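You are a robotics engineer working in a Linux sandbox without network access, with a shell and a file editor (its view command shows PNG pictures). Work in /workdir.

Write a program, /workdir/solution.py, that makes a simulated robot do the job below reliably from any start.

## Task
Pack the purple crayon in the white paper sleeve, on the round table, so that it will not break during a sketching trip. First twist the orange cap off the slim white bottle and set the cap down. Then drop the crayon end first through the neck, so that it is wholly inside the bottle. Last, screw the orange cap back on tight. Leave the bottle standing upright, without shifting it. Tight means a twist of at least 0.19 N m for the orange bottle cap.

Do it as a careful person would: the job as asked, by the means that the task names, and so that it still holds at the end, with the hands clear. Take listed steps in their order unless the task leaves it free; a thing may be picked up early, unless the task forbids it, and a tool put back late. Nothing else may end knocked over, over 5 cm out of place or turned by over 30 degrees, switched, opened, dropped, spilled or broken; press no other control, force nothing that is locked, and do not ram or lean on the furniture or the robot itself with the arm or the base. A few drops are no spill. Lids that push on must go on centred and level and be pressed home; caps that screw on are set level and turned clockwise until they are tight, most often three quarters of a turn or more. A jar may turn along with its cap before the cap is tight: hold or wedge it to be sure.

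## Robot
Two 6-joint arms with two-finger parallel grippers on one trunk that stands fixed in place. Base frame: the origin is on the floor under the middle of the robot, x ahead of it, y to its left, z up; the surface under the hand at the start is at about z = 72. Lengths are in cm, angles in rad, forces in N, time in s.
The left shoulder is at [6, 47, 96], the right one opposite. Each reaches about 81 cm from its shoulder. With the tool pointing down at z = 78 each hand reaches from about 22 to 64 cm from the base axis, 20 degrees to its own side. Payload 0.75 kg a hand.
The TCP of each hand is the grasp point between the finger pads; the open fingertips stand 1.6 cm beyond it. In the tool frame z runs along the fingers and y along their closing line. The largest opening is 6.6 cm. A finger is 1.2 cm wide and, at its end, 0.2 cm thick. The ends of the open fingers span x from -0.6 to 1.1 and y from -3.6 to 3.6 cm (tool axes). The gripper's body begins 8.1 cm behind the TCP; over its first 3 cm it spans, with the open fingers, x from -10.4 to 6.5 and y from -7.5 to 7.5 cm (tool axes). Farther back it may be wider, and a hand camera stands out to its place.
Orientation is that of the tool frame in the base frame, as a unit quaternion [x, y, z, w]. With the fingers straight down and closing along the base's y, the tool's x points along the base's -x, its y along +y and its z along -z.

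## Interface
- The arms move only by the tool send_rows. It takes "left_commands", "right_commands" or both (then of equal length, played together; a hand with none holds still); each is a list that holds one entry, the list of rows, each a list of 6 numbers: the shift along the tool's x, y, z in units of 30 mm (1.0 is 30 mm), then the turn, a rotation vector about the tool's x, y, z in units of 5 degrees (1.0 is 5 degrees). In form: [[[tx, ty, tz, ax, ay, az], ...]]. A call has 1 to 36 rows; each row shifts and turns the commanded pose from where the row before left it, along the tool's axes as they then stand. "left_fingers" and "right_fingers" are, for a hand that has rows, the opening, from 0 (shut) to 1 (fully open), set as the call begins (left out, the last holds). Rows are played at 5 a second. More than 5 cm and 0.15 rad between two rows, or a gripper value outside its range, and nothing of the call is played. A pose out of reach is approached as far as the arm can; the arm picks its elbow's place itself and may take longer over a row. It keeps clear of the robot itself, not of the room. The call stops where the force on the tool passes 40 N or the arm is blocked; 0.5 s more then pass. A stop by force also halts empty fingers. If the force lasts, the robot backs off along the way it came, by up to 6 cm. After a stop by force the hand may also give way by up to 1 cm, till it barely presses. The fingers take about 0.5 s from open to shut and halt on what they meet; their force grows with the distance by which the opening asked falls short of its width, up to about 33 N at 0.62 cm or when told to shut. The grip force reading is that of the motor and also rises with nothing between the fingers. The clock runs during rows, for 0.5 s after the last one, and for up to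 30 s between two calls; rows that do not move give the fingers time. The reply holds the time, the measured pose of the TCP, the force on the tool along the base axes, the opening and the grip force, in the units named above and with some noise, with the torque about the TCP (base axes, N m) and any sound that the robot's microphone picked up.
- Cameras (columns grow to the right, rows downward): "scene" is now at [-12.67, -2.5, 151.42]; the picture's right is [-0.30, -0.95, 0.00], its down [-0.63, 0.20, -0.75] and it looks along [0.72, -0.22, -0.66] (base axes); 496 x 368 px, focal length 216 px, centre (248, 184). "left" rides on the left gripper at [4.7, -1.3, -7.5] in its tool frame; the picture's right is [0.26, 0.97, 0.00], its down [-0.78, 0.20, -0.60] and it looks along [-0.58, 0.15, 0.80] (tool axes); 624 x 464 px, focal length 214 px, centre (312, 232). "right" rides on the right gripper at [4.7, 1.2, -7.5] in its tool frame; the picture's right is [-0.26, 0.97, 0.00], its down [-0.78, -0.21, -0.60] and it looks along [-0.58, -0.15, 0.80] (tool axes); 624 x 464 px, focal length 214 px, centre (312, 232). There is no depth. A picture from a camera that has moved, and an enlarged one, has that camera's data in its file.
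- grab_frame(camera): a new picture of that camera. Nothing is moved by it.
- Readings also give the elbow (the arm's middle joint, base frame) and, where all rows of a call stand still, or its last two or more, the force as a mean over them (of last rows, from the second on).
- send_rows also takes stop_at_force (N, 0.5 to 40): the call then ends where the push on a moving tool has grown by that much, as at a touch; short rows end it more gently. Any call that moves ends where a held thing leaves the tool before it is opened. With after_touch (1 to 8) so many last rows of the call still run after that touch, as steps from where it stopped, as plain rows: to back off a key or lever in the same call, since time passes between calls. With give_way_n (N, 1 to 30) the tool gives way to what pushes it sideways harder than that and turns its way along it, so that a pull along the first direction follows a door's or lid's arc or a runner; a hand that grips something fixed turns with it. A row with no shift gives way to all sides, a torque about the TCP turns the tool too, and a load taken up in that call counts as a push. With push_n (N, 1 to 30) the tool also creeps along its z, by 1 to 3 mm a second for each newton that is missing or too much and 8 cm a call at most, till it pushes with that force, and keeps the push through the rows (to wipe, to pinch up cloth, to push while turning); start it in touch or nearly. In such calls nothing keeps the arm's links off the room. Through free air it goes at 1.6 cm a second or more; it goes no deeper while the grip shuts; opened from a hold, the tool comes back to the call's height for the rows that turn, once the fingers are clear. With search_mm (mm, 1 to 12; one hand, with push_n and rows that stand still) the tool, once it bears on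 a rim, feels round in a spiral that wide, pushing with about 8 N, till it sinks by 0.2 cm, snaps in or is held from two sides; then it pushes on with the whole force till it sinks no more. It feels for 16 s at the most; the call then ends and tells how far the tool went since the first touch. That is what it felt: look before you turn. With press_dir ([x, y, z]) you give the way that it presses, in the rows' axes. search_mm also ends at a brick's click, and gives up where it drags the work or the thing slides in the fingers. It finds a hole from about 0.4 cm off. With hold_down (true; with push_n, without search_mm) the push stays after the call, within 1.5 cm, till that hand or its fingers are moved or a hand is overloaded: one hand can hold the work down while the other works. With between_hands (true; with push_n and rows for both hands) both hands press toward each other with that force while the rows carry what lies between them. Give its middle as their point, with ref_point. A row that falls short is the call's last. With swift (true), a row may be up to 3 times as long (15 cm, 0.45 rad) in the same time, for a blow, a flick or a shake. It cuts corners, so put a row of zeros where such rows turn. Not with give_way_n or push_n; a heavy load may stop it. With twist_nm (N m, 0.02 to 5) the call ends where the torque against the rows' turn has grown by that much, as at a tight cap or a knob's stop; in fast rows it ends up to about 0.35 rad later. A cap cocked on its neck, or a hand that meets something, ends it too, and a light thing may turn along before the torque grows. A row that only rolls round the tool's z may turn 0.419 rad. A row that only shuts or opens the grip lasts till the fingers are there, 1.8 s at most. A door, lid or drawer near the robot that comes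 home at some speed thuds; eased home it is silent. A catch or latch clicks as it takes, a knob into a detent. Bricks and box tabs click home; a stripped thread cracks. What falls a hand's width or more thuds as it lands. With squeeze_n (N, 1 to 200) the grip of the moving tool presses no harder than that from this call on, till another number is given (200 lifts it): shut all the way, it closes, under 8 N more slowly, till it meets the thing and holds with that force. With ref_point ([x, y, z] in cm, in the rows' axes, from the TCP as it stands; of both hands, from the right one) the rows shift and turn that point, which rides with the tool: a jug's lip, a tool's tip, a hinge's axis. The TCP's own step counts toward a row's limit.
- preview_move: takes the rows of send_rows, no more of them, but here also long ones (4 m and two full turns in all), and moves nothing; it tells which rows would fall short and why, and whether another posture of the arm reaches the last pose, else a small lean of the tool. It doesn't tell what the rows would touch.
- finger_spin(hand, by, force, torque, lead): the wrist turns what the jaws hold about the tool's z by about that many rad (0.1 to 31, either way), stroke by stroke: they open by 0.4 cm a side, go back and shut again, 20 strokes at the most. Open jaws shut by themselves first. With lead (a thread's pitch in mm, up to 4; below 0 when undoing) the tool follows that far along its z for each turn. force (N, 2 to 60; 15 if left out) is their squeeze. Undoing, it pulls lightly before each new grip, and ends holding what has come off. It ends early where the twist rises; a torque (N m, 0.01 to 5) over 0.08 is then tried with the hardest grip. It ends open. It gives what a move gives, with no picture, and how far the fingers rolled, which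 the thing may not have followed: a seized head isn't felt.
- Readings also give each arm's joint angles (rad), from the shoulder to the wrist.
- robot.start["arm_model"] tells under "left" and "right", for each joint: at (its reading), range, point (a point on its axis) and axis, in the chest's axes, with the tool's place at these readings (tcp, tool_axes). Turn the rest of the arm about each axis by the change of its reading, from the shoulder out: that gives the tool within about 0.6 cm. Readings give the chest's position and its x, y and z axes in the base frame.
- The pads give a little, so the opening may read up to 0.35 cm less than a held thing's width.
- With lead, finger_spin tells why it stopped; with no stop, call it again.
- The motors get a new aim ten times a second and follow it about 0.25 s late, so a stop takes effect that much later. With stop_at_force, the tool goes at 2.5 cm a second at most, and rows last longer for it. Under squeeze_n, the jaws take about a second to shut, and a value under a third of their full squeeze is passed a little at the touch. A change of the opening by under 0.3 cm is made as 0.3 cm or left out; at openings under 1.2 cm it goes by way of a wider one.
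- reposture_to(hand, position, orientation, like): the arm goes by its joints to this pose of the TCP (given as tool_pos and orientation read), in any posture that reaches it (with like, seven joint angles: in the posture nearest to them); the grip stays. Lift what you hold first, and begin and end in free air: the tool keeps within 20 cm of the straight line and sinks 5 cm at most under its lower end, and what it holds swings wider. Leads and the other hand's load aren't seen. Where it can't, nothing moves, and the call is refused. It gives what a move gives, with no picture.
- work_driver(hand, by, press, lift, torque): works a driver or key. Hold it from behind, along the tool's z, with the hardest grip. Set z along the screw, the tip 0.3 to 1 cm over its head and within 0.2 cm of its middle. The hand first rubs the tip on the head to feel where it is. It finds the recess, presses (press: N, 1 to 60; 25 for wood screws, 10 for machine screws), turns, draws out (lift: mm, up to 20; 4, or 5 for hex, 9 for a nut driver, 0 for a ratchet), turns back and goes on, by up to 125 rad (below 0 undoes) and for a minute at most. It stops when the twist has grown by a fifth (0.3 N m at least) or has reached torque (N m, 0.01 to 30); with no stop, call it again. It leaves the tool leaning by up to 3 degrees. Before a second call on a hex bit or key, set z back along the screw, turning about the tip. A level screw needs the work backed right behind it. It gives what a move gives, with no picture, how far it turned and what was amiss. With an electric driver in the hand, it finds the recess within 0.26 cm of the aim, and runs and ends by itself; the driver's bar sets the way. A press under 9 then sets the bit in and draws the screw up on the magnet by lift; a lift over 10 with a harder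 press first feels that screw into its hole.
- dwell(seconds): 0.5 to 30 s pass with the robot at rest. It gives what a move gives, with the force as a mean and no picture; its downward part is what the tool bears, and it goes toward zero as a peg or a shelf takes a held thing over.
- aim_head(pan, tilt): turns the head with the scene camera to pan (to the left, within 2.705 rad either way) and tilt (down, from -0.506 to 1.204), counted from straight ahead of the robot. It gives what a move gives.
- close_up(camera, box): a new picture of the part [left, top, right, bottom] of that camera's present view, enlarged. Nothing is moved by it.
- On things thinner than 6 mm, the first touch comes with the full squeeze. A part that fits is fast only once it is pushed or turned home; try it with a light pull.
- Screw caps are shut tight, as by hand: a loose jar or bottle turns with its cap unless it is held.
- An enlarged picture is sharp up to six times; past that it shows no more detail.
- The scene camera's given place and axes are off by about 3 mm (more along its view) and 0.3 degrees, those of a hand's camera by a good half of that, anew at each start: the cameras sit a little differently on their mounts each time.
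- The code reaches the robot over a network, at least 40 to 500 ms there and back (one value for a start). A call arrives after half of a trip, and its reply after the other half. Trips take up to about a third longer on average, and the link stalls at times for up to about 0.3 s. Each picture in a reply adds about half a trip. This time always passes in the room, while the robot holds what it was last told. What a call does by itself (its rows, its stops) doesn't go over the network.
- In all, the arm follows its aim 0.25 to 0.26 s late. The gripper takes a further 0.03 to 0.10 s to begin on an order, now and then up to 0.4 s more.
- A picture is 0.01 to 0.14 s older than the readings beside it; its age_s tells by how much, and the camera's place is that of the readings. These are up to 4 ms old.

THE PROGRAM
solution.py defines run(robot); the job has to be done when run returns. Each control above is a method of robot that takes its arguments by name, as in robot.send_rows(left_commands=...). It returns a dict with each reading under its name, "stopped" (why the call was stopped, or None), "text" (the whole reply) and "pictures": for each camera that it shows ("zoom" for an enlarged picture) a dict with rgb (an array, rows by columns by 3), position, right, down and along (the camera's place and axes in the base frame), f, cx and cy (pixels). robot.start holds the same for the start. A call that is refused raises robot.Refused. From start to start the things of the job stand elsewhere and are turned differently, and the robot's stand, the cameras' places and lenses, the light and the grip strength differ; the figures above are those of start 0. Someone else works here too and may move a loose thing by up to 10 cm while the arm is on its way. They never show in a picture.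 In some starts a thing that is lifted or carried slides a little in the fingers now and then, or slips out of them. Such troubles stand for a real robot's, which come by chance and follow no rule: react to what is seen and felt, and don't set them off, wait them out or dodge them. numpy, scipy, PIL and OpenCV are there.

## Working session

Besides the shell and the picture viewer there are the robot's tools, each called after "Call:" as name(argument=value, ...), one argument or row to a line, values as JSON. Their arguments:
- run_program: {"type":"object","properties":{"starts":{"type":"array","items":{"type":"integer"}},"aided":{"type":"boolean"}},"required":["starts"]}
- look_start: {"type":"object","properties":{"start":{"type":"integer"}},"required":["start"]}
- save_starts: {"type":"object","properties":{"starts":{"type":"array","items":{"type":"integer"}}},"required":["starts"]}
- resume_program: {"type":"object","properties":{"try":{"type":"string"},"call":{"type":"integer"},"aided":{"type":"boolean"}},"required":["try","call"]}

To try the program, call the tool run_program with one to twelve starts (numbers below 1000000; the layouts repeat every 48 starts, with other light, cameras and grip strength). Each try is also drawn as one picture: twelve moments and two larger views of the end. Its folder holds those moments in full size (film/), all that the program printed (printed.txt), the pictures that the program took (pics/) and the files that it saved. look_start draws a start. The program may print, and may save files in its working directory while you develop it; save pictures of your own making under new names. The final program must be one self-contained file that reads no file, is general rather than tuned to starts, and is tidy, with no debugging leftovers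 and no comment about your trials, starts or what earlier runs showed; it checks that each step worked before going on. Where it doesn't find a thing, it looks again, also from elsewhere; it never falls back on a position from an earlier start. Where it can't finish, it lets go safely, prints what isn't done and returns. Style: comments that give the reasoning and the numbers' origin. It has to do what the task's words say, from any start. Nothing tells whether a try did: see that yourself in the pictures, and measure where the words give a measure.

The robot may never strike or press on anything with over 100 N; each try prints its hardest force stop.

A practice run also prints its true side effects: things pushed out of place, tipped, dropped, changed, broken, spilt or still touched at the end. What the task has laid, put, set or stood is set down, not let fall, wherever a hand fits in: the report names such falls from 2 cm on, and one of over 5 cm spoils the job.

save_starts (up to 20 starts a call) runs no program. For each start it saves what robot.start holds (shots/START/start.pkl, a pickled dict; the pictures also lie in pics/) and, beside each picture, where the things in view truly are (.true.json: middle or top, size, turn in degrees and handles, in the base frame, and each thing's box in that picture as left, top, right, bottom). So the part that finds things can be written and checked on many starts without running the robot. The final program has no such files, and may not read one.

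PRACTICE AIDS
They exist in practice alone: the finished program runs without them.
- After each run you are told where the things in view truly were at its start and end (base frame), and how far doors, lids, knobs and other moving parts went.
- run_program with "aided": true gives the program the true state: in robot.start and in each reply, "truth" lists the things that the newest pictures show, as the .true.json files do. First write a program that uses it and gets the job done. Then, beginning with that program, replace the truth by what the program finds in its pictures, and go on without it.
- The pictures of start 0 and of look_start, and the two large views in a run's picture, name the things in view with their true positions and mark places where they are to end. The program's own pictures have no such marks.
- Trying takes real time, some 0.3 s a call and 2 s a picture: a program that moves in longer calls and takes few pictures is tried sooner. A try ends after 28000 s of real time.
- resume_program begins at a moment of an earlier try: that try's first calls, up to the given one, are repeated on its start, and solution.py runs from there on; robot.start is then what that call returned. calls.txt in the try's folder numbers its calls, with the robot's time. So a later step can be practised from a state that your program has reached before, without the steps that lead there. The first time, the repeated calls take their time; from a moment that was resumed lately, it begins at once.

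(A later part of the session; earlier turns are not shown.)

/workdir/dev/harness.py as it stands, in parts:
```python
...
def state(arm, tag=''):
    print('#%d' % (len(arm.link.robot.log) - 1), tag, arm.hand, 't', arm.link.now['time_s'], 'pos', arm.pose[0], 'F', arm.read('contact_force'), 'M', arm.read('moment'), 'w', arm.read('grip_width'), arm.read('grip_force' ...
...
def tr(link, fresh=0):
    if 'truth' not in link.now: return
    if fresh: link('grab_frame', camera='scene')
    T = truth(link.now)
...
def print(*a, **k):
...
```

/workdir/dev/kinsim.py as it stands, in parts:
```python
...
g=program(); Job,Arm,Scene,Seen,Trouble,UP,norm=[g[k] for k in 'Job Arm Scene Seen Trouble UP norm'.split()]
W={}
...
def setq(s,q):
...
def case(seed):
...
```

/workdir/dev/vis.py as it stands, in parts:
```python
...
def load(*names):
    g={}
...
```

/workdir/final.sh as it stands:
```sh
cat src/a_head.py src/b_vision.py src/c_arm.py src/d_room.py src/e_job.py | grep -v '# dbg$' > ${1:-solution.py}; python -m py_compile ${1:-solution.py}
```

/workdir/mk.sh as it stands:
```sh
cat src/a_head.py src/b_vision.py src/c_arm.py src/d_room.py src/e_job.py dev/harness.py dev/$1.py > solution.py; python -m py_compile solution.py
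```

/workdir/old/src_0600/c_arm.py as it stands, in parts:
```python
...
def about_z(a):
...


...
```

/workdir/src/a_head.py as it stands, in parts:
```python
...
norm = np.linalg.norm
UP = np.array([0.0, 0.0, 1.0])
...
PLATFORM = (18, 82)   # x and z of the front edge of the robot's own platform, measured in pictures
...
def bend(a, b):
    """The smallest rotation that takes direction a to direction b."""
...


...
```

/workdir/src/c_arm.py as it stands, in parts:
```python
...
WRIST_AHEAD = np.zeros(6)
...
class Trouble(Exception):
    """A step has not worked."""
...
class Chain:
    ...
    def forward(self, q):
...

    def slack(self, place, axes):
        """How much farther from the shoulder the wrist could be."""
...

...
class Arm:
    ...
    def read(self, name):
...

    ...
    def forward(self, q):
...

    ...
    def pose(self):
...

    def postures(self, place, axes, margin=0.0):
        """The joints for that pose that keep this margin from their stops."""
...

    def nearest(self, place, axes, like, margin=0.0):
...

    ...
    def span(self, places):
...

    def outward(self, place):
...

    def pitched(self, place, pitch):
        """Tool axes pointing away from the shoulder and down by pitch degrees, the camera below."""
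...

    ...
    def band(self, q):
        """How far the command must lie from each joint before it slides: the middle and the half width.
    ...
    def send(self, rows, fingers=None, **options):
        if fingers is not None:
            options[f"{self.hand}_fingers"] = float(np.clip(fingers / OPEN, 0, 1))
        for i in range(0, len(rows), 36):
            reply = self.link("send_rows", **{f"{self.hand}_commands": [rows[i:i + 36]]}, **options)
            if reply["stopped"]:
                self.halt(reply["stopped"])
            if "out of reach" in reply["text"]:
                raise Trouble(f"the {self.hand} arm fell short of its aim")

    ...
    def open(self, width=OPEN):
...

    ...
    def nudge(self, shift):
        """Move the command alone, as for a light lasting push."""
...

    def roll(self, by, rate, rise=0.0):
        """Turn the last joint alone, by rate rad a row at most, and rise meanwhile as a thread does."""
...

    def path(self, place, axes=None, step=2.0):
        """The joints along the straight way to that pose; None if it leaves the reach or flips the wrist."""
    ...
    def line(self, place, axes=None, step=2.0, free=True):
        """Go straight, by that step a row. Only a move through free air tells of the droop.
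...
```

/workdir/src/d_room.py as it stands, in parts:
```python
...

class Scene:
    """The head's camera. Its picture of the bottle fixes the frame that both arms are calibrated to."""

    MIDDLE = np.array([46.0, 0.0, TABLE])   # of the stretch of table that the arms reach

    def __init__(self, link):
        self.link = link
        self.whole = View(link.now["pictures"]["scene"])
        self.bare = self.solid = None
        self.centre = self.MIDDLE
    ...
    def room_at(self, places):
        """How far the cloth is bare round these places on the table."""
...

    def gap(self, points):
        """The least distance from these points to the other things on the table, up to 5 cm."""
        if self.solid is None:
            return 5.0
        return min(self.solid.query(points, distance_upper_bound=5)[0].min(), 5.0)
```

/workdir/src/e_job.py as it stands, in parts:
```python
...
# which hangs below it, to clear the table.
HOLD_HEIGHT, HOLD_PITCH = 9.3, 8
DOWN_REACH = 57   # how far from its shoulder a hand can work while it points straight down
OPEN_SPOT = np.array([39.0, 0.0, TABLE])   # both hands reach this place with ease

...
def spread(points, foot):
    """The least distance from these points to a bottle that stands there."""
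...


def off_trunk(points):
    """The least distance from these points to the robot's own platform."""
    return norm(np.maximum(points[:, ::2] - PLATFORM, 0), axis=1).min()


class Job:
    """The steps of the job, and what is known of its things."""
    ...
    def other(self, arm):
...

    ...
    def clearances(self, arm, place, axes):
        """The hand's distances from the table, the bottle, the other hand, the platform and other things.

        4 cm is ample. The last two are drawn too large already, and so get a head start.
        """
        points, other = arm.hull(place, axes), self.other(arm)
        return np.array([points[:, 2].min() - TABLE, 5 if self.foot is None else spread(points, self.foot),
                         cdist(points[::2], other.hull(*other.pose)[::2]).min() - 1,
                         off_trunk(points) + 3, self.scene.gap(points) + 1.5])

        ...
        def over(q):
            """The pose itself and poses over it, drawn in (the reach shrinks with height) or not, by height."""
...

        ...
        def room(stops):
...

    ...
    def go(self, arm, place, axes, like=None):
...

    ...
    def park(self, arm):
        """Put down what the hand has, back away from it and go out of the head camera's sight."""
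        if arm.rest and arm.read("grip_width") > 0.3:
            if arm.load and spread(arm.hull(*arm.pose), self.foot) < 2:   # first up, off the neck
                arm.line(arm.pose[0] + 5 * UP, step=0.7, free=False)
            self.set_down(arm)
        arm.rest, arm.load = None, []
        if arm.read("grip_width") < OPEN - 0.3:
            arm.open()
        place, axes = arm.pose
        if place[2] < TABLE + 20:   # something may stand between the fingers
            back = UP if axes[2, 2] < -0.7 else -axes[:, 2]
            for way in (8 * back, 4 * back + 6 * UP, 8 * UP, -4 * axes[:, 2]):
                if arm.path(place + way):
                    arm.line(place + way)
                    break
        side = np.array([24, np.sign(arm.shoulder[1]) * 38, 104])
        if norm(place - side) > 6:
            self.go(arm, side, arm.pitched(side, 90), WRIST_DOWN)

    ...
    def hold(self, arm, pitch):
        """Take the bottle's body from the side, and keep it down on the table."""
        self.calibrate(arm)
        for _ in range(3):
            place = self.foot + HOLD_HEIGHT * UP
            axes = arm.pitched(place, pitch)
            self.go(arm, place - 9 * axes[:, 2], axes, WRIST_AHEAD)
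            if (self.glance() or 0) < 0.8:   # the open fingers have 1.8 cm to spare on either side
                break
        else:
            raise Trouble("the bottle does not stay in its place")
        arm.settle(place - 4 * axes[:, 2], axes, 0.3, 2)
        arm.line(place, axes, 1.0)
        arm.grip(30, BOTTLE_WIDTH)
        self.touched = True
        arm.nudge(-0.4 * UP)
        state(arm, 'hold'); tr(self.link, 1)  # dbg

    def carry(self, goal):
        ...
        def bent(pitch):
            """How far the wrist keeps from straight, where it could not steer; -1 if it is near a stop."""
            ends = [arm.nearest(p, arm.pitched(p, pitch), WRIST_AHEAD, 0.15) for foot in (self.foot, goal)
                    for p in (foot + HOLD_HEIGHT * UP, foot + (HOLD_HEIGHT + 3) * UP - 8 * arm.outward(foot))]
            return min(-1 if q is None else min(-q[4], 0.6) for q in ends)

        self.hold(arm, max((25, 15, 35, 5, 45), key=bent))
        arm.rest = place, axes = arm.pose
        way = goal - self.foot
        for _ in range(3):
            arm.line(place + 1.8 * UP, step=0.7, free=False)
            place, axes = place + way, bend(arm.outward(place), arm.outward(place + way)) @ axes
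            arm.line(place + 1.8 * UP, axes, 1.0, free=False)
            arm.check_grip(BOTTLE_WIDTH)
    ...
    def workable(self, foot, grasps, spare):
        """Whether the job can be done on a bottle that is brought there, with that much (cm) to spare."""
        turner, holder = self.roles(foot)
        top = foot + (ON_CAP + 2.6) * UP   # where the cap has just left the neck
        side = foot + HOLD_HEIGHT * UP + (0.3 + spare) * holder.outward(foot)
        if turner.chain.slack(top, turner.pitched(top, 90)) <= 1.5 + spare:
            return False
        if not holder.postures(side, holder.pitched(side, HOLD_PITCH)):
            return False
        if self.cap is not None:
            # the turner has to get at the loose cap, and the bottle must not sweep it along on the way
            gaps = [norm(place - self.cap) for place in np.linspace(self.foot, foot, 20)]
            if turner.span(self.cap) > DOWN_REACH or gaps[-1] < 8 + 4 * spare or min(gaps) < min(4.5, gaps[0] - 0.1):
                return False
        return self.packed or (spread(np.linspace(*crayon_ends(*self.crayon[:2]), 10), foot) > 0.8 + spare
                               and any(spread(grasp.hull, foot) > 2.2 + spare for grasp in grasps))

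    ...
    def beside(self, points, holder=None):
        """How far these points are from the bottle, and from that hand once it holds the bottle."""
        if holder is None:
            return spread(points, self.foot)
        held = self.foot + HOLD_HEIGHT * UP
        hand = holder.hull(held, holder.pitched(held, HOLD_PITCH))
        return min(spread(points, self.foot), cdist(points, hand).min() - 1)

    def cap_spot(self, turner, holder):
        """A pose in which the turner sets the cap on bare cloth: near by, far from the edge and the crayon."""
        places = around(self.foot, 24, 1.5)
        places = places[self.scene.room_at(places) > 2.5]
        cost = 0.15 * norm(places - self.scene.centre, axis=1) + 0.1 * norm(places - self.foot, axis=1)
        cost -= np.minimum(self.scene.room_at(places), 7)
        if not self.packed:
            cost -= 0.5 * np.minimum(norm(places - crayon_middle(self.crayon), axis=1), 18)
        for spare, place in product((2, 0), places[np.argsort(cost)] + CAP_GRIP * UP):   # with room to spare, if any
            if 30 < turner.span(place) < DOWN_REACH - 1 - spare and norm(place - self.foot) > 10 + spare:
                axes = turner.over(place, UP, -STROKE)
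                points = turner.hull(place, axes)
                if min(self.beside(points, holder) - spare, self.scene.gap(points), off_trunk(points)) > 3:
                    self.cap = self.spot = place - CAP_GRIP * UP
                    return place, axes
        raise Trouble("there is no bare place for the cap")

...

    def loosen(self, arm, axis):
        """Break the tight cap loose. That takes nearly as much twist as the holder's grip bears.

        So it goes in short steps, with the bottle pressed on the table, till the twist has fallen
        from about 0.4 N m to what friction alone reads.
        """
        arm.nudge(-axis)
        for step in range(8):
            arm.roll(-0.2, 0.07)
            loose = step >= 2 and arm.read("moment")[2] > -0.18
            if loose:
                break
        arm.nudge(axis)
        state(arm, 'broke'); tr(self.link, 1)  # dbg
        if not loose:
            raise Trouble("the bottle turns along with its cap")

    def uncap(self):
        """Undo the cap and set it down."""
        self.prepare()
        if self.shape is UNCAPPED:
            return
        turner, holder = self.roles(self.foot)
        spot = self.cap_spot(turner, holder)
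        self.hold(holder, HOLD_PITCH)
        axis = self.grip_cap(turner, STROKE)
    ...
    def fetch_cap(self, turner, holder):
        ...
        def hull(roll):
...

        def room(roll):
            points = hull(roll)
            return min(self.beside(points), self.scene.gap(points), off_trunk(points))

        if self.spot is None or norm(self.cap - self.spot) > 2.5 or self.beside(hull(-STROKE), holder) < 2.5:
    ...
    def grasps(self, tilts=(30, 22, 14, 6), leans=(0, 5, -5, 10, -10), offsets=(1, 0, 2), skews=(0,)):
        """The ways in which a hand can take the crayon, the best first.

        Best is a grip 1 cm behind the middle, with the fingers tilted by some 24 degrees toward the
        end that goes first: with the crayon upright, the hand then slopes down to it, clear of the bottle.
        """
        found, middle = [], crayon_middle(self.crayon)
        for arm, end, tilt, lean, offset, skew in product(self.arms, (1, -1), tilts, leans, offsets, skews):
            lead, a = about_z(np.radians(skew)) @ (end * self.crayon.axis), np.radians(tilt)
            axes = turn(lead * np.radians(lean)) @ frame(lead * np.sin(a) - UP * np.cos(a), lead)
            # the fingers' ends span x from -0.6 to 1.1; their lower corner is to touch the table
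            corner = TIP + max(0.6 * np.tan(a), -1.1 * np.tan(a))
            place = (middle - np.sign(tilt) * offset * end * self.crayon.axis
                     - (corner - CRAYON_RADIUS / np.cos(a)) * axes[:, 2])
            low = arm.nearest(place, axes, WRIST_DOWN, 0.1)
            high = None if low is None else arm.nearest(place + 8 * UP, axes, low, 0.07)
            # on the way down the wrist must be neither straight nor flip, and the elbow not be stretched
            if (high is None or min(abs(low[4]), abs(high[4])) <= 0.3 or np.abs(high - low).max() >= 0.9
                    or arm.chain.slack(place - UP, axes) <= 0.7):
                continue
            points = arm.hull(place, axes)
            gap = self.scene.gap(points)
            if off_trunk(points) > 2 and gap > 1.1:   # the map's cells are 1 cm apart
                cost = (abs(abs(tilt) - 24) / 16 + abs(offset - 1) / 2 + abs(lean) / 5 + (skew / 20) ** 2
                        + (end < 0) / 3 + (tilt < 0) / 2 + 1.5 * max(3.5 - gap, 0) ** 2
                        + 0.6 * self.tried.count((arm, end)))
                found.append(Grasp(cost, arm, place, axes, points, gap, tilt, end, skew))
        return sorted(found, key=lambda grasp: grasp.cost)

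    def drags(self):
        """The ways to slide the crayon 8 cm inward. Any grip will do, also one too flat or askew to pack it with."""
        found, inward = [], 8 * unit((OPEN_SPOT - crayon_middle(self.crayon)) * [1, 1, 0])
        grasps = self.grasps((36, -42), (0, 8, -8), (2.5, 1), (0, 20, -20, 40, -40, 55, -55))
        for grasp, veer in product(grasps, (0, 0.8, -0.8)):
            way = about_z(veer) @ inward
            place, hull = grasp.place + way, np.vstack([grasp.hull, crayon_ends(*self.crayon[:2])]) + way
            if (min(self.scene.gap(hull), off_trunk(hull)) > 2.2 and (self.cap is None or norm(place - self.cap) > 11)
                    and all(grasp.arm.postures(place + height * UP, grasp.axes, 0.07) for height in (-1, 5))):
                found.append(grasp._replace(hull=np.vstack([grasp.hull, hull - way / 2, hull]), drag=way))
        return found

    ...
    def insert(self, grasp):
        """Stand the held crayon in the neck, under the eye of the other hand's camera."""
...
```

Call:
save_starts(
  starts=[34,35,36,37,38,39,40,41,42,43,44,45,46,47],
)

```text
shots/34: start.pkl, pics/000_scene.true.json, pics/000_right.true.json, pics/000_left.true.json
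shots/35: start.pkl, pics/000_scene.true.json, pics/000_right.true.json, pics/000_left.true.json
shots/36: start.pkl, pics/000_scene.true.json, pics/000_right.true.json, pics/000_left.true.json
shots/37: start.pkl, pics/000_scene.true.json, pics/000_right.true.json, pics/000_left.true.json
shots/38: start.pkl, pics/000_scene.true.json, pics/000_right.true.json, pics/000_left.true.json
shots/39: start.pkl, pics/000_scene.true.json, pics/000_right.true.json, pics/000_left.true.json
shots/40: start.pkl, pics/000_scene.true.json, pics/000_right.true.json, pics/000_left.true.json
shots/41: start.pkl, pics/000_scene.true.json, pics/000_right.true.json, pics/000_left.true.json
shots/42: start.pkl, pics/000_scene.true.json, pics/000_right.true.json, pics/000_left.true.json
shots/43: start.pkl, pics/000_scene.true.json, pics/000_right.true.json, pics/000_left.true.json
shots/44: start.pkl, pics/000_scene.true.json, pics/000_right.true.json, pics/000_left.true.json
shots/45: start.pkl, pics/000_scene.true.json, pics/000_right.true.json, pics/000_left.true.json
shots/46: start.pkl, pics/000_scene.true.json, pics/000_right.true.json, pics/000_left.true.json
shots/47: start.pkl, pics/000_scene.true.json, pics/000_right.true.json, pics/000_left.true.json
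```

```bash
cd /workdir; cat dev/kinsim.py; ls shots/44 shots/44/pics; python - <<'E'
import json,glob,numpy as np,pickle
rows=[]
for s in range(48):
    fs=glob.glob(f'shots/{s}/**/*scene*.true.json',recursive=True)
    if not fs: print(s,'none'); continue
    T=json.load(open(fs[0])); T=T if isinstance(T,list) else T.get('things',T)
    T={t['name']:t for t in T}
    b,c=T.get('empty varnish bottle'),T.get('crayon')
    rows.append((s,b and b['centre'][:2],c and c['centre'][:2],c and c['yaw']))
for r in sorted(rows,key=lambda r:r[1][0] if r[1] else 0): print(r, end='; ')
E
```

```text
"""Planning only: ideal arms, true poses in place of pictures. usage: kinsim.py first count"""
import sys,os; os.environ['OMP_NUM_THREADS']=os.environ['OPENBLAS_NUM_THREADS']='1'
sys.path.insert(0,'/workdir/dev')
from rerun import *
import glob,json,traceback
cv2.setNumThreads(0)
def surveys():
    """first survey picture of a logged run per layout"""
    f='/workdir/dev/surveys.pkl'
    if os.path.exists(f): return pickle.load(open(f,'rb'))
    out={}
    for d in sorted(glob.glob('/workdir/runs/03[1-7]*')+glob.glob('/workdir/runs/04[25]*')):
        n=int(d.split('start')[1])%48
        try: log=pickle.load(open(d+'/log.pkl','rb'))
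        except Exception: continue
        i=next((i for i,e in enumerate(log) if e[0]=='grab_frame'),None)
        if i is None or 'truth' not in log[0][3]: continue
        T={t['name']:t for t in log[0][3]['truth']}
        out[n]=(log[0][3],log[i][3],T)
    pickle.dump(out,open(f,'wb')); return out
S=pickle.load(open('/workdir/dev/allsurveys.pkl','rb'))
g=program(); Job,Arm,Scene,Seen,Trouble,UP,norm=[g[k] for k in 'Job Arm Scene Seen Trouble UP norm'.split()]
W={}
g['state']=g['tr']=lambda *a,**k:None
def seen(b,a=UP,n=2): return Seen(np.array(b,float),np.array(a,float),np.ones(n),None)
_joints=Arm.joints.fget
Arm.joints=property(lambda s: s.__dict__['q'].copy() if 'q' in s.__dict__ else _joints(s))
def setq(s,q):
    s.__dict__['q']=np.array(q); W['near']=min(W['near'],9)
    if s.__dict__.get('has')=='bottle': W['foot']=np.append((s.pose[0]+s.off)[:2],72)
    if s.__dict__.get('has')=='cap': W['cap']=np.append(s.pose[0][:2],72)
    if s.__dict__.get('has')=='crayon': W['crayon']=seen(np.append((s.pose[0]+s.off)[:2],72.42),W['crayon'].axis,3)
def swing(s,q): setq(s,q)
def line(s,place,axes=None,step=2.0,free=True):
    p=s.path(place,axes,step)
    if p is None: raise Trouble(f"no straight way {s.hand} in "+' < '.join(f.name for f in traceback.extract_stack()[-2:-5:-1]))
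    setq(s,p[-1])
def opn(s,width=6.6):
    s.w=width; has=s.__dict__.pop('has',None); p=s.pose[0]
    if has=='cap': W['capped']=p[2]>80
    if has=='crayon' and p[2]>80: W['inside']=True
def grip(s,sq,width,spare=0.25):
    s.w=width; p=s.pose[0]
    s.has={3.0:'bottle',3.1:'cap'}.get(width,'crayon')
    s.off=(W['foot'] if s.has=='bottle' else W['crayon'].base)-p
def read(s,name):
    if name=='grip_width': return s.__dict__.get('w',6.6)
    if name=='moment': return [0,0,W['twist']]
    return s.link.now[f'{s.hand}_{name}']
def roll(s,by,rate,rise=0):
    q=s.joints; q[5]+=by; setq(s,q)
    if s.__dict__.get('has')=='cap': W['turned']=max(W['turned']+by,0); W['twist']=0.4*(by>0 and W['turned']>4.6)
def sink(s,place,axes):
    s.line(place,axes,0.4); return False
def lower(s,place,axes):
    here=s.joints; s.line(place-0.8*UP,axes,0.4); setq(s,here); s.line(place,axes,0.4)
Arm.swing,Arm.line,Arm.open,Arm.grip,Arm.read,Arm.roll,Arm.sink,Arm.lower=swing,line,opn,grip,read,roll,sink,lower
Arm.check_grip=Arm.nudge=lambda *a,**k:None
def look(s,*a): W['looker']=s
Arm.look=look
Job.sight=lambda s,arm: arm.sightings.append(0)
def truth_of(parts):
    if parts is g['CRAYON']: return None if W['inside'] else W['crayon']
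    if parts is g['LOOSE_CAP']: return seen(W['cap'],n=1)
    return seen(W['foot']) if (parts is g['CAPPED'])==W['capped'] else None
def locate(view,parts,*a,**k):
    if parts is g['CRAYON'] and W['move'] is not None:
        c=W['crayon']; W['crayon']=seen(c.base+W['move'],c.axis,3); W['move']=None
    return truth_of(parts)
g['locate']=locate
def fit(view,base,axis,parts,*a,**k):
    if parts is g['LOOSE_CAP']:
        p,ax=W['looker'].pose; return seen(p+ax@W['looker'].load[0],-ax[:,2],1)
    return seen(W['foot'])
g['fit']=fit; g['crayon_inside']=lambda *a: W['inside']
Scene.zoom=lambda *a,**k:None
Scene.find=lambda s,parts,*a: truth_of(parts)
Scene.find_near=Scene.find
_survey=Scene.survey
def survey(s,known):
    if s.solid is None: _survey(s,W['known'])
Scene.survey=survey
def watch(s,watcher,arm):
    p,ax=arm.pose; return None,p+arm.load@ax.T
def gauge(s,watcher,arm,stands):
    stands.reverse(); s.travel(watcher,stands[0]); return watch(s,watcher,arm)[1]
Job.watch,Job.gauge=watch,gauge
for name in ('carry','draw_in'):
    def wrap(f,name=name):
        def h(s,*a):
            r=f(s,*a); W['log'].append(name+('' if r is None else str(r))); return r
        return h
    setattr(Job,name,wrap(getattr(Job,name)))
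def attempt(step,tries=g['attempt'].__defaults__[0]):
    for _ in range(tries):
        try: step(); return True
        except Exception as e:
            where=[f.name for f in traceback.extract_tb(e.__traceback__)][2:]
            W['log'].append(f'{step.__name__}: {"" if isinstance(e,Trouble) else "CRASH "+repr(e)}{e} @{"/".join(where)}')
    W['ok']=False
    return False
g['attempt']=attempt
def case(seed):
    r=np.random.default_rng(seed); n=r.choice(sorted(S)); n=int(os.environ.get('LAYOUT',n)); seed*=1+('LAYOUT' in os.environ); start,frame,T=S[n]
    class R:
        Refused=RuntimeError
        def grab_frame(s,**k): return frame
    R.start=start
    def crayon_at(c,yaw):
        a=np.array([np.cos(yaw),np.sin(yaw),0]); return seen(np.array([c[0],c[1],72.42])-4.6*a,a,3)
    foot0=np.array(T['empty varnish bottle']['centre'][:2]+[72.]); c0=crayon_at(T['crayon']['centre'],np.radians(T['crayon']['yaw']))
    W.clear(); W.update(known=[g['bottle_points'](foot0),g['rings'](c0.base,c0.axis,np.vstack([g['BUTT'],g['POINT']]),8)],log=[],ok=True,capped=True,inside=False,twist=0,turned=4.7,near=9,cap=None)
    sc=Scene(g['Link'](R())); sc.survey(None)
    def free(c,foot):
        e=np.linspace(*g['crayon_ends'](c.base,c.axis),12)
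        return g['spread'](e,foot)>1 and sc.room_at(e*[1,1,0]+72*UP).min()>1.0
    while 1:
        foot=foot0 if seed%2 else np.array([r.uniform(33,61),r.uniform(-27,8),72.])
        c=c0 if seed%2 else crayon_at([r.uniform(29,57),r.uniform(-13,20)],r.uniform(-3.14,3.14))
        if n==15 and not seed%2:
            A=g['about_z'](0.79); f=lambda p:A@(p-[63.2,12.6,0])+[40.8,48.6,0]
            foot=f(foot); c=seen(f(c.base),A@c.axis,3)
            if foot[0]<33 or g['crayon_middle'](c)[0]<29: continue
        if seed%2 or sc.room_at(foot[None])[0]>4 and free(c,foot) and g['spread'](g['crayon_middle'](c)[None],foot)>4: break
    while 1:
        a=r.uniform(0,6.28); move=r.uniform(4,10)*np.array([np.cos(a),np.sin(a),0])
        if free(seen(c.base+move,c.axis),foot): break
    W.update(foot=foot,crayon=c,move=move if seed%4 else None)
    head=f'{seed} layout {n} foot {foot[:2].round(1)} crayon {g["crayon_middle"](c)[:2].round(1)} yaw {np.degrees(np.arctan2(c.axis[1],c.axis[0])):.0f} moved to {(g["crayon_middle"](c)+move)[:2].round(1) if seed%4 else None}'
    g['run'](R())
    log=[l for l in W['log'] if 'not where it was' not in l]
    return W['ok'] and W['inside'] and W['capped'] and norm(W['foot']-foot)<0.7, head, log
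if __name__=='__main__':
    from multiprocessing import Pool
    seeds=range(int(sys.argv[1]),int(sys.argv[1])+int(sys.argv[2])); bad=odd=0
    with Pool(os.cpu_count()) as P:
        for ok,head,log in P.imap(case,seeds):
            tr=[l for l in log if ':' in l]; bad+=not ok; odd+=bool(tr)
            if not ok or tr:
                print('OK ' if ok else 'BAD',head,[l for l in log if ':' not in l])
                for l in dict.fromkeys(tr): print('      ',tr.count(l),l[:170])
    print('bad',bad,'with troubles',odd,'of',len(seeds))
shots/44:
pics
start.pkl

shots/44/pics:
000_left.json
000_left.png
000_left.true.json
000_right.json
000_right.png
000_right.true.json
000_scene.json
000_scene.png
000_scene.true.json
(44, [29.8, -16.5], [54.1, -0.1], 140.0); (37, [31.1, -20.8], [36.1, 11.0], 46.0); (22, [33.7, -10.5], [43.7, -0.8], 30.0); (29, [34.2, -18.0], [28.9, -3.2], 75.0); (34, [34.6, -18.0], [32.3, -0.5], 51.0); (28, [34.9, -19.3], [31.7, -5.0], 64.0); (47, [35.3, -22.6], [50.3, 12.0], -126.0); (5, [36.3, -7.4], [49.4, 8.6], -103.0); (19, [36.3, -16.0], [45.2, 4.0], -52.0); (10, [36.7, -15.6], [49.6, 2.8], -30.0); (41, [37.4, -21.0], [36.7, -4.3], -100.0); (12, [37.6, -6.2], [51.1, -4.6], -75.0); (1, [38.5, -16.3], [53.0, -12.5], -70.0); (4, [38.8, -19.6], [40.7, 4.8], -97.0); (9, [39.0, -15.7], [31.5, 7.2], -150.0); (25, [40.7, -22.3], [44.1, -4.0], 51.0); (2, [41.4, -22.6], [36.6, 10.5], 81.0); (13, [41.5, -10.8], [48.8, 3.0], -17.0); (39, [41.6, -13.7], [59.3, -3.7], 18.0); (11, [42.6, -4.4], [41.4, 9.0], -36.0); (43, [43.1, -22.0], [43.8, 5.9], 106.0); (15, [43.6, 7.9], [35.6, 19.9], 107.0); (24, [43.7, -20.8], [42.6, 10.4], 154.0); (40, [43.9, -17.6], [40.0, -1.3], 51.0); (32, [44.1, -3.5], [37.6, -6.8], -48.0); (17, [44.5, -10.5], [32.9, -6.2], -58.0); (14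, [46.6, -23.1], [42.9, -9.3], -17.0); (16, [47.0, -26.9], [40.4, 5.2], -135.0); (21, [47.9, -16.8], [56.6, -4.6], -154.0); (27, [49.4, -19.2], [52.5, 5.3], -77.0); (42, [49.6, -18.0], [44.4, 5.9], -4.0); (36, [49.8, -16.5], [52.4, -6.2], -169.0); (26, [50.2, -17.0], [36.4, -11.0], 130.0); (33, [50.4, -1.1], [40.5, 9.3], -130.0); (31, [52.4, -3.6], [30.6, 8.4], 43.0); (7, [53.1, -13.8], [42.0, -12.4], -130.0); (8, [53.5, -15.4], [45.2, 15.4], -115.0); (0, [54.2, -12.2], [39.4, 1.5], 23.0); (46, [54.2, -17.5], [49.1, 11.0], -176.0); (35, [54.7, -8.8], [47.6, -0.1], -110.0); (6, [55.2, -7.2], [52.0, -0.9], 68.0); (20, [55.9, -9.8], [36.1, -5.4], -148.0); (18, [56.4, -24.7], [50.2, 5.9], 136.0); (23, [56.6, -12.5], [38.1, 7.1], -179.0); (45, [57.3, -18.5], [37.6, 14.3], 49.0); (3, [58.6, -25.4], [49.1, 6.8], -151.0); (38, [59.6, -10.5], [40.5, -10.4], -153.0); (30, [61.1, -18.5], [42.9, 10.1], -142.0); 
```

```bash
cd /workdir; python - <<'E'
import re
def sub(path, old, new, n=1):
    s = open(path).read(); assert s.count(old) == n, (path, old, s.count(old)); open(path, 'w').write(s.replace(old, new))
c, d, e = 'src/c_arm.py', 'src/d_room.py', 'src/e_job.py'
sub(c, '''            if "out of reach" in reply["text"]:
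                raise''', '''            if "out of reach" in reply["text"]:   # the call has ended at that row, and the command is left there
                self.aim = self.chain.forward(self.joints + self.band(self.joints)[0])
                raise''')
sub(d, '''class Scene:
''', '''def off_platform(points):
    """The least distance from these points to the robot's own platform, less the 1 cm that it refuses to enter."""
    return norm(np.maximum(points[:, ::2] - PLATFORM, 0), axis=1).min() - 1


class Scene:
''')
sub(d, '''        """The least distance from these points to the other things on the table, up to 5 cm."""
        if self.solid is None:
            return 5.0
        return min(self.solid.query(points, distance_upper_bound=5)[0].min(), 5.0)
''', '''        """The least distance from these points to the platform and the other things on the table, up to 5 cm."""
        things = 5.0 if self.solid is None else self.solid.query(points, distance_upper_bound=5)[0].min()
        return min(things, off_platform(points), 5.0)
''')
sub(e, '''def off_trunk(points):
    """The least distance from these points to the robot's own platform."""
    return norm(np.maximum(points[:, ::2] - PLATFORM, 0), axis=1).min()
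''', '''def flank(arm, foot, pitch=HOLD_PITCH):
    """The pose for holding a bottle that stands there, from the side.

    The hand points away from its shoulder. Near the robot it is turned off that line, as far as
    keeps its run-up clear of the platform, with 3 cm to spare for the errors of the readings.
    """
    place = foot + HOLD_HEIGHT * UP
    poses = [(place, about_z(-np.sign(arm.shoulder[1]) * yaw) @ arm.pitched(place, pitch))
             for yaw in np.radians(np.arange(0, 41, 5))]
    return max(poses, key=lambda pose: min(off_platform(arm.hull(place - RUN_UP * pose[1][:, 2], pose[1])), 3))
''')
sub(e, '''HOLD_HEIGHT, HOLD_PITCH = 9.3, 8
''', '''HOLD_HEIGHT, HOLD_PITCH = 9.3, 8
RUN_UP = 9        # it comes straight at the bottle from this far off
''')
sub(e, '''        """The hand's distances from the table, the bottle, the other hand, the platform and other things.

        4 cm is ample. The last two are drawn too large already, and so get a head start.
        """''', '''        """The hand's distances from the table, the bottle, the other hand and all other things.

        4 cm is ample. The other things are drawn too large already, and so get a head start.
        """''')
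sub(e, '''other.hull(*other.pose)[::2]).min() - 1,
                         off_trunk(points) + 3, self.scene.gap(points) + 1.5])''', '''other.hull(*other.pose)[::2]).min() - 1, self.scene.gap(points) + 1.5])''')
sub(e, '''                if arm.path(place + way):
''', '''                if arm.path(place + way) and off_platform(arm.hull(place + way, axes)) > 1:
''')
sub(e, '''            place = self.foot + HOLD_HEIGHT * UP
            axes = arm.pitched(place, pitch)
            self.go(arm, place - 9 * axes[:, 2], axes, WRIST_AHEAD)
''', '''            place, axes = flank(arm, self.foot, pitch)
            self.go(arm, place - RUN_UP * axes[:, 2], axes, WRIST_AHEAD)
''')
sub(e, '''            ends = [arm.nearest(p, arm.pitched(p, pitch), WRIST_AHEAD, 0.15) for foot in (self.foot, goal)
                    for p in (foot + HOLD_HEIGHT * UP, foot + (HOLD_HEIGHT + 3) * UP - 8 * arm.outward(foot))]
            return min(-1 if q is None else min(-q[4], 0.6) for q in ends)

        self.hold(arm, max((25, 15, 35, 5, 45), key=bent))
        arm.rest = place, axes = arm.pose
        way = goal - self.foot
        for _ in range(3):
            arm.line(place + 1.8 * UP, step=0.7, free=False)
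            place, axes = place + way, bend(arm.outward(place), arm.outward(place + way)) @ axes
''', '''            ends = [arm.nearest(place - back * axes[:, 2], axes, WRIST_AHEAD, 0.15) for back in (0, RUN_UP)
                    for place, axes in (flank(arm, self.foot, pitch), flank(arm, goal, pitch))]
            return min(-1 if q is None else min(-q[4], 0.6) for q in ends)

        pitch = max((25, 15, 35, 5, 45), key=bent)
        self.hold(arm, pitch)
        arm.rest = place, axes = arm.pose
        way = goal - self.foot
        for _ in range(3):
            arm.line(place + 1.8 * UP, step=0.7, free=False)
            place, axes = place + way, flank(arm, goal, pitch)[1] @ flank(arm, self.foot, pitch)[1].T @ axes
''')
sub(e, '''        side = foot + HOLD_HEIGHT * UP + (0.3 + spare) * holder.outward(foot)
        if turner.chain.slack(top, turner.pitched(top, 90)) <= 1.5 + spare:
            return False
        if not holder.postures(side, holder.pitched(side, HOLD_PITCH)):
            return False
''', '''        if turner.chain.slack(top, turner.pitched(top, 90)) <= 1.5 + spare:
            return False
        place, axes = flank(holder, foot)
        if not holder.postures(place + (0.3 + spare) * holder.outward(foot), axes):
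            return False
''')
sub(e, '''        held = self.foot + HOLD_HEIGHT * UP
        hand = holder.hull(held, holder.pitched(held, HOLD_PITCH))
        return min(spread(points, self.foot), cdist(points, hand).min() - 1)
''', '''        return min(spread(points, self.foot), cdist(points, holder.hull(*flank(holder, self.foot))).min() - 1)
''')
sub(e, "self.scene.gap(points), off_trunk(points)) > 3:", "self.scene.gap(points)) > 3:")
sub(e, '''        def room(roll):
            points = hull(roll)
            return min(self.beside(points), self.scene.gap(points), off_trunk(points))
''', '''        def room(roll):
            points = hull(roll)
            return min(self.beside(points), self.scene.gap(points))
''')
sub(e, "            if off_trunk(points) > 2 and gap > 1.1:", "            if gap > 1.1:")
sub(e, '''            if (min(self.scene.gap(hull), off_trunk(hull)) > 2.2 and (self.cap''', '''            if (self.scene.gap(hull) > 2.2 and (self.cap''')
s = open(e).read()
a, b = s.index('    def loosen(self'), s.index('    def uncap(self')
s = s[:a] + '''    def loosen(self, arm, axis):
        """Break the tight cap loose. That takes nearly as much twist as the holder's grip bears.

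        So it goes in short steps, with the bottle pressed on the table. The press makes even a loose
        cap drag, so the last step goes without: the twist is then under 0.12 N m if the cap is loose,
        and about 0.4 if the bottle turns along.
        """
        for _ in range(3):
            arm.nudge(-axis)
            for _ in range(3):
                arm.roll(-0.2, 0.07)
            arm.nudge(axis)
            arm.roll(-0.2, 0.07)
            state(arm, 'broke'); tr(self.link, 1)  # dbg
            if arm.read("moment")[2] > -0.18:
                return
        raise Trouble("the bottle turns along with its cap")

''' + s[b:]
open(e, 'w').write(s)
E
grep -n "off_trunk" src/*.py; awk 'length>120 && !/# dbg$/ {print FILENAME": "FNR}' src/*.py; cat dev/rerun.py | head -30; cat dev/weak.py; nproc
```

```text
"""Run the present source against a logged try (replies come back in order)."""
import sys; sys.path.insert(0,'/workdir/dev')
from vis import *
class End(BaseException): pass
class Fake:
    class Refused(Exception): pass
    def __init__(s,run):
        s.all=pickle.load(open(f'/workdir/runs/{run}/log.pkl','rb')); s.start=s.all[0][3]; s.log=s.all[:1]; s.notes=[]
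    def __getattr__(s,name):
        def g(**k):
            if len(s.log)>=len(s.all): raise End('log ends')
            e=s.all[len(s.log)]
            if e[0]!=name:
                if name=='reposture_to': raise s.Refused('x')
                raise End(f'diverges at {len(s.log)}: {name} vs {e[0]}')
            if name=='reposture_to' and np.abs(np.subtract(k['like'],e[2]['like'])).max()>0.08: raise s.Refused('y')
            s.log.append(e); return e[3]
        return g
def program(quiet=True):
    src=''.join(open(f'/workdir/src/{n}.py').read() for n in 'a_head b_vision c_arm d_room e_job'.split())
    h=open('/workdir/dev/harness.py').read(); h=h[:h.index('import builtins')]
    g={}; exec(compile(src+h,'src','exec'),g)
    if quiet: g['print']=lambda *a,**k: None
    return g
def rerun(run,g):
    rb=Fake(run)
    try: g['run'](rb)
    except End as e: return str(e), rb
    return 'finished', rb
_grip = Arm.grip; _n = [0, 0]
def _mode(arm): return int(arm.link.robot.start['truth'][0]['centre'][0] > 43)
def _g(self, squeeze, width, spare=0.25):
    if width == BOTTLE_WIDTH and _n[0] == 0 and _mode(self):
        _n[0] = 1
        squeeze = 18
        print('WEAK', squeeze)
    return _grip(self, squeeze, width, spare)
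Arm.grip = _g
_roll = Arm.roll
def _r(self, by, rate, rise=0.0):
    if not _mode(self) and by < -2 and rise and _n[1] < 2:
        _n[1] += 1; by, rise = by / 4, rise / 4; print('SHORT')
    _roll(self, by, rate, rise)
    if self.link.now['time_s'] < 200: state(self, 'roll'); tr(self.link, 1)
Arm.roll = _r
_run = run
def run(robot):
    robot=Rec(robot)
    try: _run(robot)
    finally: robot.save()
2
```

```bash
cd /workdir; grep -h " broke " runs/0[4-6]*/dbg.txt | sed 's/.* M \[\([^]]*\)\].* \([-0-9.]*\)\]$/\2/' | awk '{printf "%.1f\n",$1}' | sort | uniq -c
python - <<'E'
s=open('/workdir/dev/kinsim.py').read()
s=s.replace("def swing(s,q): setq(s,q)", '''def body(s,qs,what):
    for q in qs:
        d=g['off_platform'](s.hull(*s.chain.forward(q)))+1
        if d<1.9: raise Trouble(f"meets the body {d:.1f} {what} {s.hand} in "+' < '.join(f.name for f in traceback.extract_stack()[-3:-7:-1]))
def swing(s,q): body(s,np.linspace(s.joints,q,9)[1:],'swing'); setq(s,q)''')
s=s.replace("    setq(s,p[-1])\ndef opn","    body(s,p[1:],'line'); setq(s,p[-1])\ndef opn")
s=s.replace("r.uniform(33,61),r.uniform(-27,8)","r.uniform(*eval(os.environ.get('X','28,61'))),r.uniform(-27,8)")
open('/workdir/dev/kinsim.py','w').write(s)
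E
python -c "
import pickle; S=pickle.load(open('/workdir/dev/allsurveys.pkl','rb')); print(sorted(S))"; (time X=27,37 python dev/kinsim.py 0 120) 2>&1 | tail -70
```

```text
      2 -2.0
      3 -2.2
      1 1.2
      1 1.8
      8 2.0
    104 2.2
[0, 1, 2, 3, 4, 5, 6, 7, 8, 9, 10, 11, 12, 13, 14, 15, 16, 17, 18, 19, 20, 21, 22, 23, 24, 25, 26, 27, 28, 29, 30, 31, 32, 33, 48, 49, 50, 51, 52, 53, 54, 55, 57, 59, 61, 75, 96, 97, 98, 99, 100, 101, 102, 103, 104, 105, 123]
BAD 80 layout 101 foot [ 27.2 -25.7] crayon [45.7  6.3] yaw -99 moved to None []
       5 uncap: meets the body 1.6 line right in hold < carry < h < prepare @prepare/h/carry/hold/line/body
bad 1 with troubles 1 of 120

real	0m48.844s
user	1m33.630s
sys	0m0.794s
```

```bash
cd /workdir; python - <<'E'
def sub(path, old, new, n=1):
    s = open(path).read(); assert s.count(old) == n, (path, old, s.count(old)); open(path, 'w').write(s.replace(old, new))
e = 'src/e_job.py'
sub(e, '''    place = foot + HOLD_HEIGHT * UP
    poses = [(place, about_z(-np.sign(arm.shoulder[1]) * yaw) @ arm.pitched(place, pitch))
             for yaw in np.radians(np.arange(0, 41, 5))]
    return max(poses, key=lambda pose: min(off_platform(arm.hull(place - RUN_UP * pose[1][:, 2], pose[1])), 3))
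''', '''    def room(axes):
        return min(3, *(off_platform(arm.hull(place - back * axes[:, 2], axes)) for back in (0, RUN_UP)))

    place = foot + HOLD_HEIGHT * UP
    yaws = -np.sign(arm.shoulder[1]) * np.radians(np.arange(0, 46, 5))
    return place, max((about_z(yaw) @ arm.pitched(place, pitch) for yaw in yaws), key=room)
''')
sub(e, '''    keeps its run-up clear of the platform,''', '''    keeps it and its run-up clear of the platform,''')
sub(e, '''            for _ in range(3):
                arm.roll(-0.2, 0.07)
''', '''            for _ in range(4):
                arm.roll(-0.2, 0.07)
''')
E
(time X=27,37 python dev/kinsim.py 0 400) 2>&1 | tail -40; python dev/kinsim.py 1000 400 | tail -40
```

```text
BAD 80 layout 101 foot [ 27.2 -25.7] crayon [45.7  6.3] yaw -99 moved to None []
       5 uncap: meets the body 1.8 line right in hold < carry < h < prepare @prepare/h/carry/hold/line/body
BAD 135 layout 27 foot [ 49.4 -19.2] crayon [52.5  5.3] yaw -77 moved to [57.8  4.9] []
       4 uncap: no hand can get at the crayon @prepare/choices
BAD 249 layout 54 foot [55.2 -7.2] crayon [52.  -0.9] yaw 68 moved to [60.9  1.4] ['carry', 'carry']
       4 pack: no hand can get at the crayon @prepare/choices
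BAD 374 layout 59 foot [ 32.6 -17.8] crayon [55.8  6. ] yaw 130 moved to [62.3 -1.4] []
       4 uncap: no hand can get at the crayon @prepare/choices
bad 4 with troubles 4 of 400

real	2m51.329s
user	5m29.240s
sys	0m2.547s
BAD 1096 layout 31 foot [ 57.5 -18.5] crayon [56.3  7.5] yaw -67 moved to None []
       5 uncap: no hand can get at the crayon @prepare/choices
BAD 1126 layout 13 foot [ 42.  -24.4] crayon [54.5  4. ] yaw -88 moved to [60.9  1.3] []
       4 uncap: no hand can get at the crayon @prepare/choices
BAD 1192 layout 4 foot [50.6  7.3] crayon [30.4  1.9] yaw 132 moved to None ['carry', 'carry']
       5 uncap: there is no bare place for the cap @cap_spot
bad 3 with troubles 3 of 400
```

```bash
cd /workdir; cat > dev/an91.py <<'E'
import sys; sys.path.insert(0,'/workdir/dev')
from kinsim import *
np.set_printoptions(suppress=True, precision=1, linewidth=200)
_cs=Job.cap_spot
def cs(self,turner,holder):
    try: return _cs(self,turner,holder)
    except Trouble:
        if 'once' not in W:
            W['once']=1
            places = g['around'](self.foot, 24, 1.5); places = places[self.scene.room_at(places) > 2.5]
            print('foot',self.foot,turner.hand,len(places))
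            out=[]
            for place in places+1.9*UP:
                if 30<turner.span(place)<56 and norm(place-self.foot)>10:
                    axes=turner.over(place,UP,-2.8); p=turner.hull(place,axes)
                    out.append((min(self.beside(p,holder),self.scene.gap(p)),place[:2],self.beside(p,holder),self.scene.gap(p),g['off_platform'](p)))
            for o in sorted(out,key=lambda o:-o[0])[:8]: print(o[1],np.round(o[2:],1))
        raise
Job.cap_spot=cs
print(case(int(sys.argv[1]))[:2])
E
python dev/an91.py 1192
```

```text
foot [47.6 10.3 72. ] left 467
[38.6 19.3] [ 1.2  5.  11.9]
[53.6 19.3] [ 1.1  5.  26.2]
[40.1 19.3] [ 0.3  5.  13.4]
[52.1 19.3] [ 0.2  5.  24.8]
[38.6 17.8] [ 0.1  5.  11.8]
[28.1  1.3] [-0.   1.4  1.4]
[26.6  1.3] [ 0.4 -0.  -0. ]
[43.1 19.3] [-0.   5.  16.5]
(False, '1192 layout 4 foot [50.6  7.3] crayon [30.4  1.9] yaw 132 moved to None')
```

```bash
cd /workdir; sh mk.sh full
```

```text
(no output)
```

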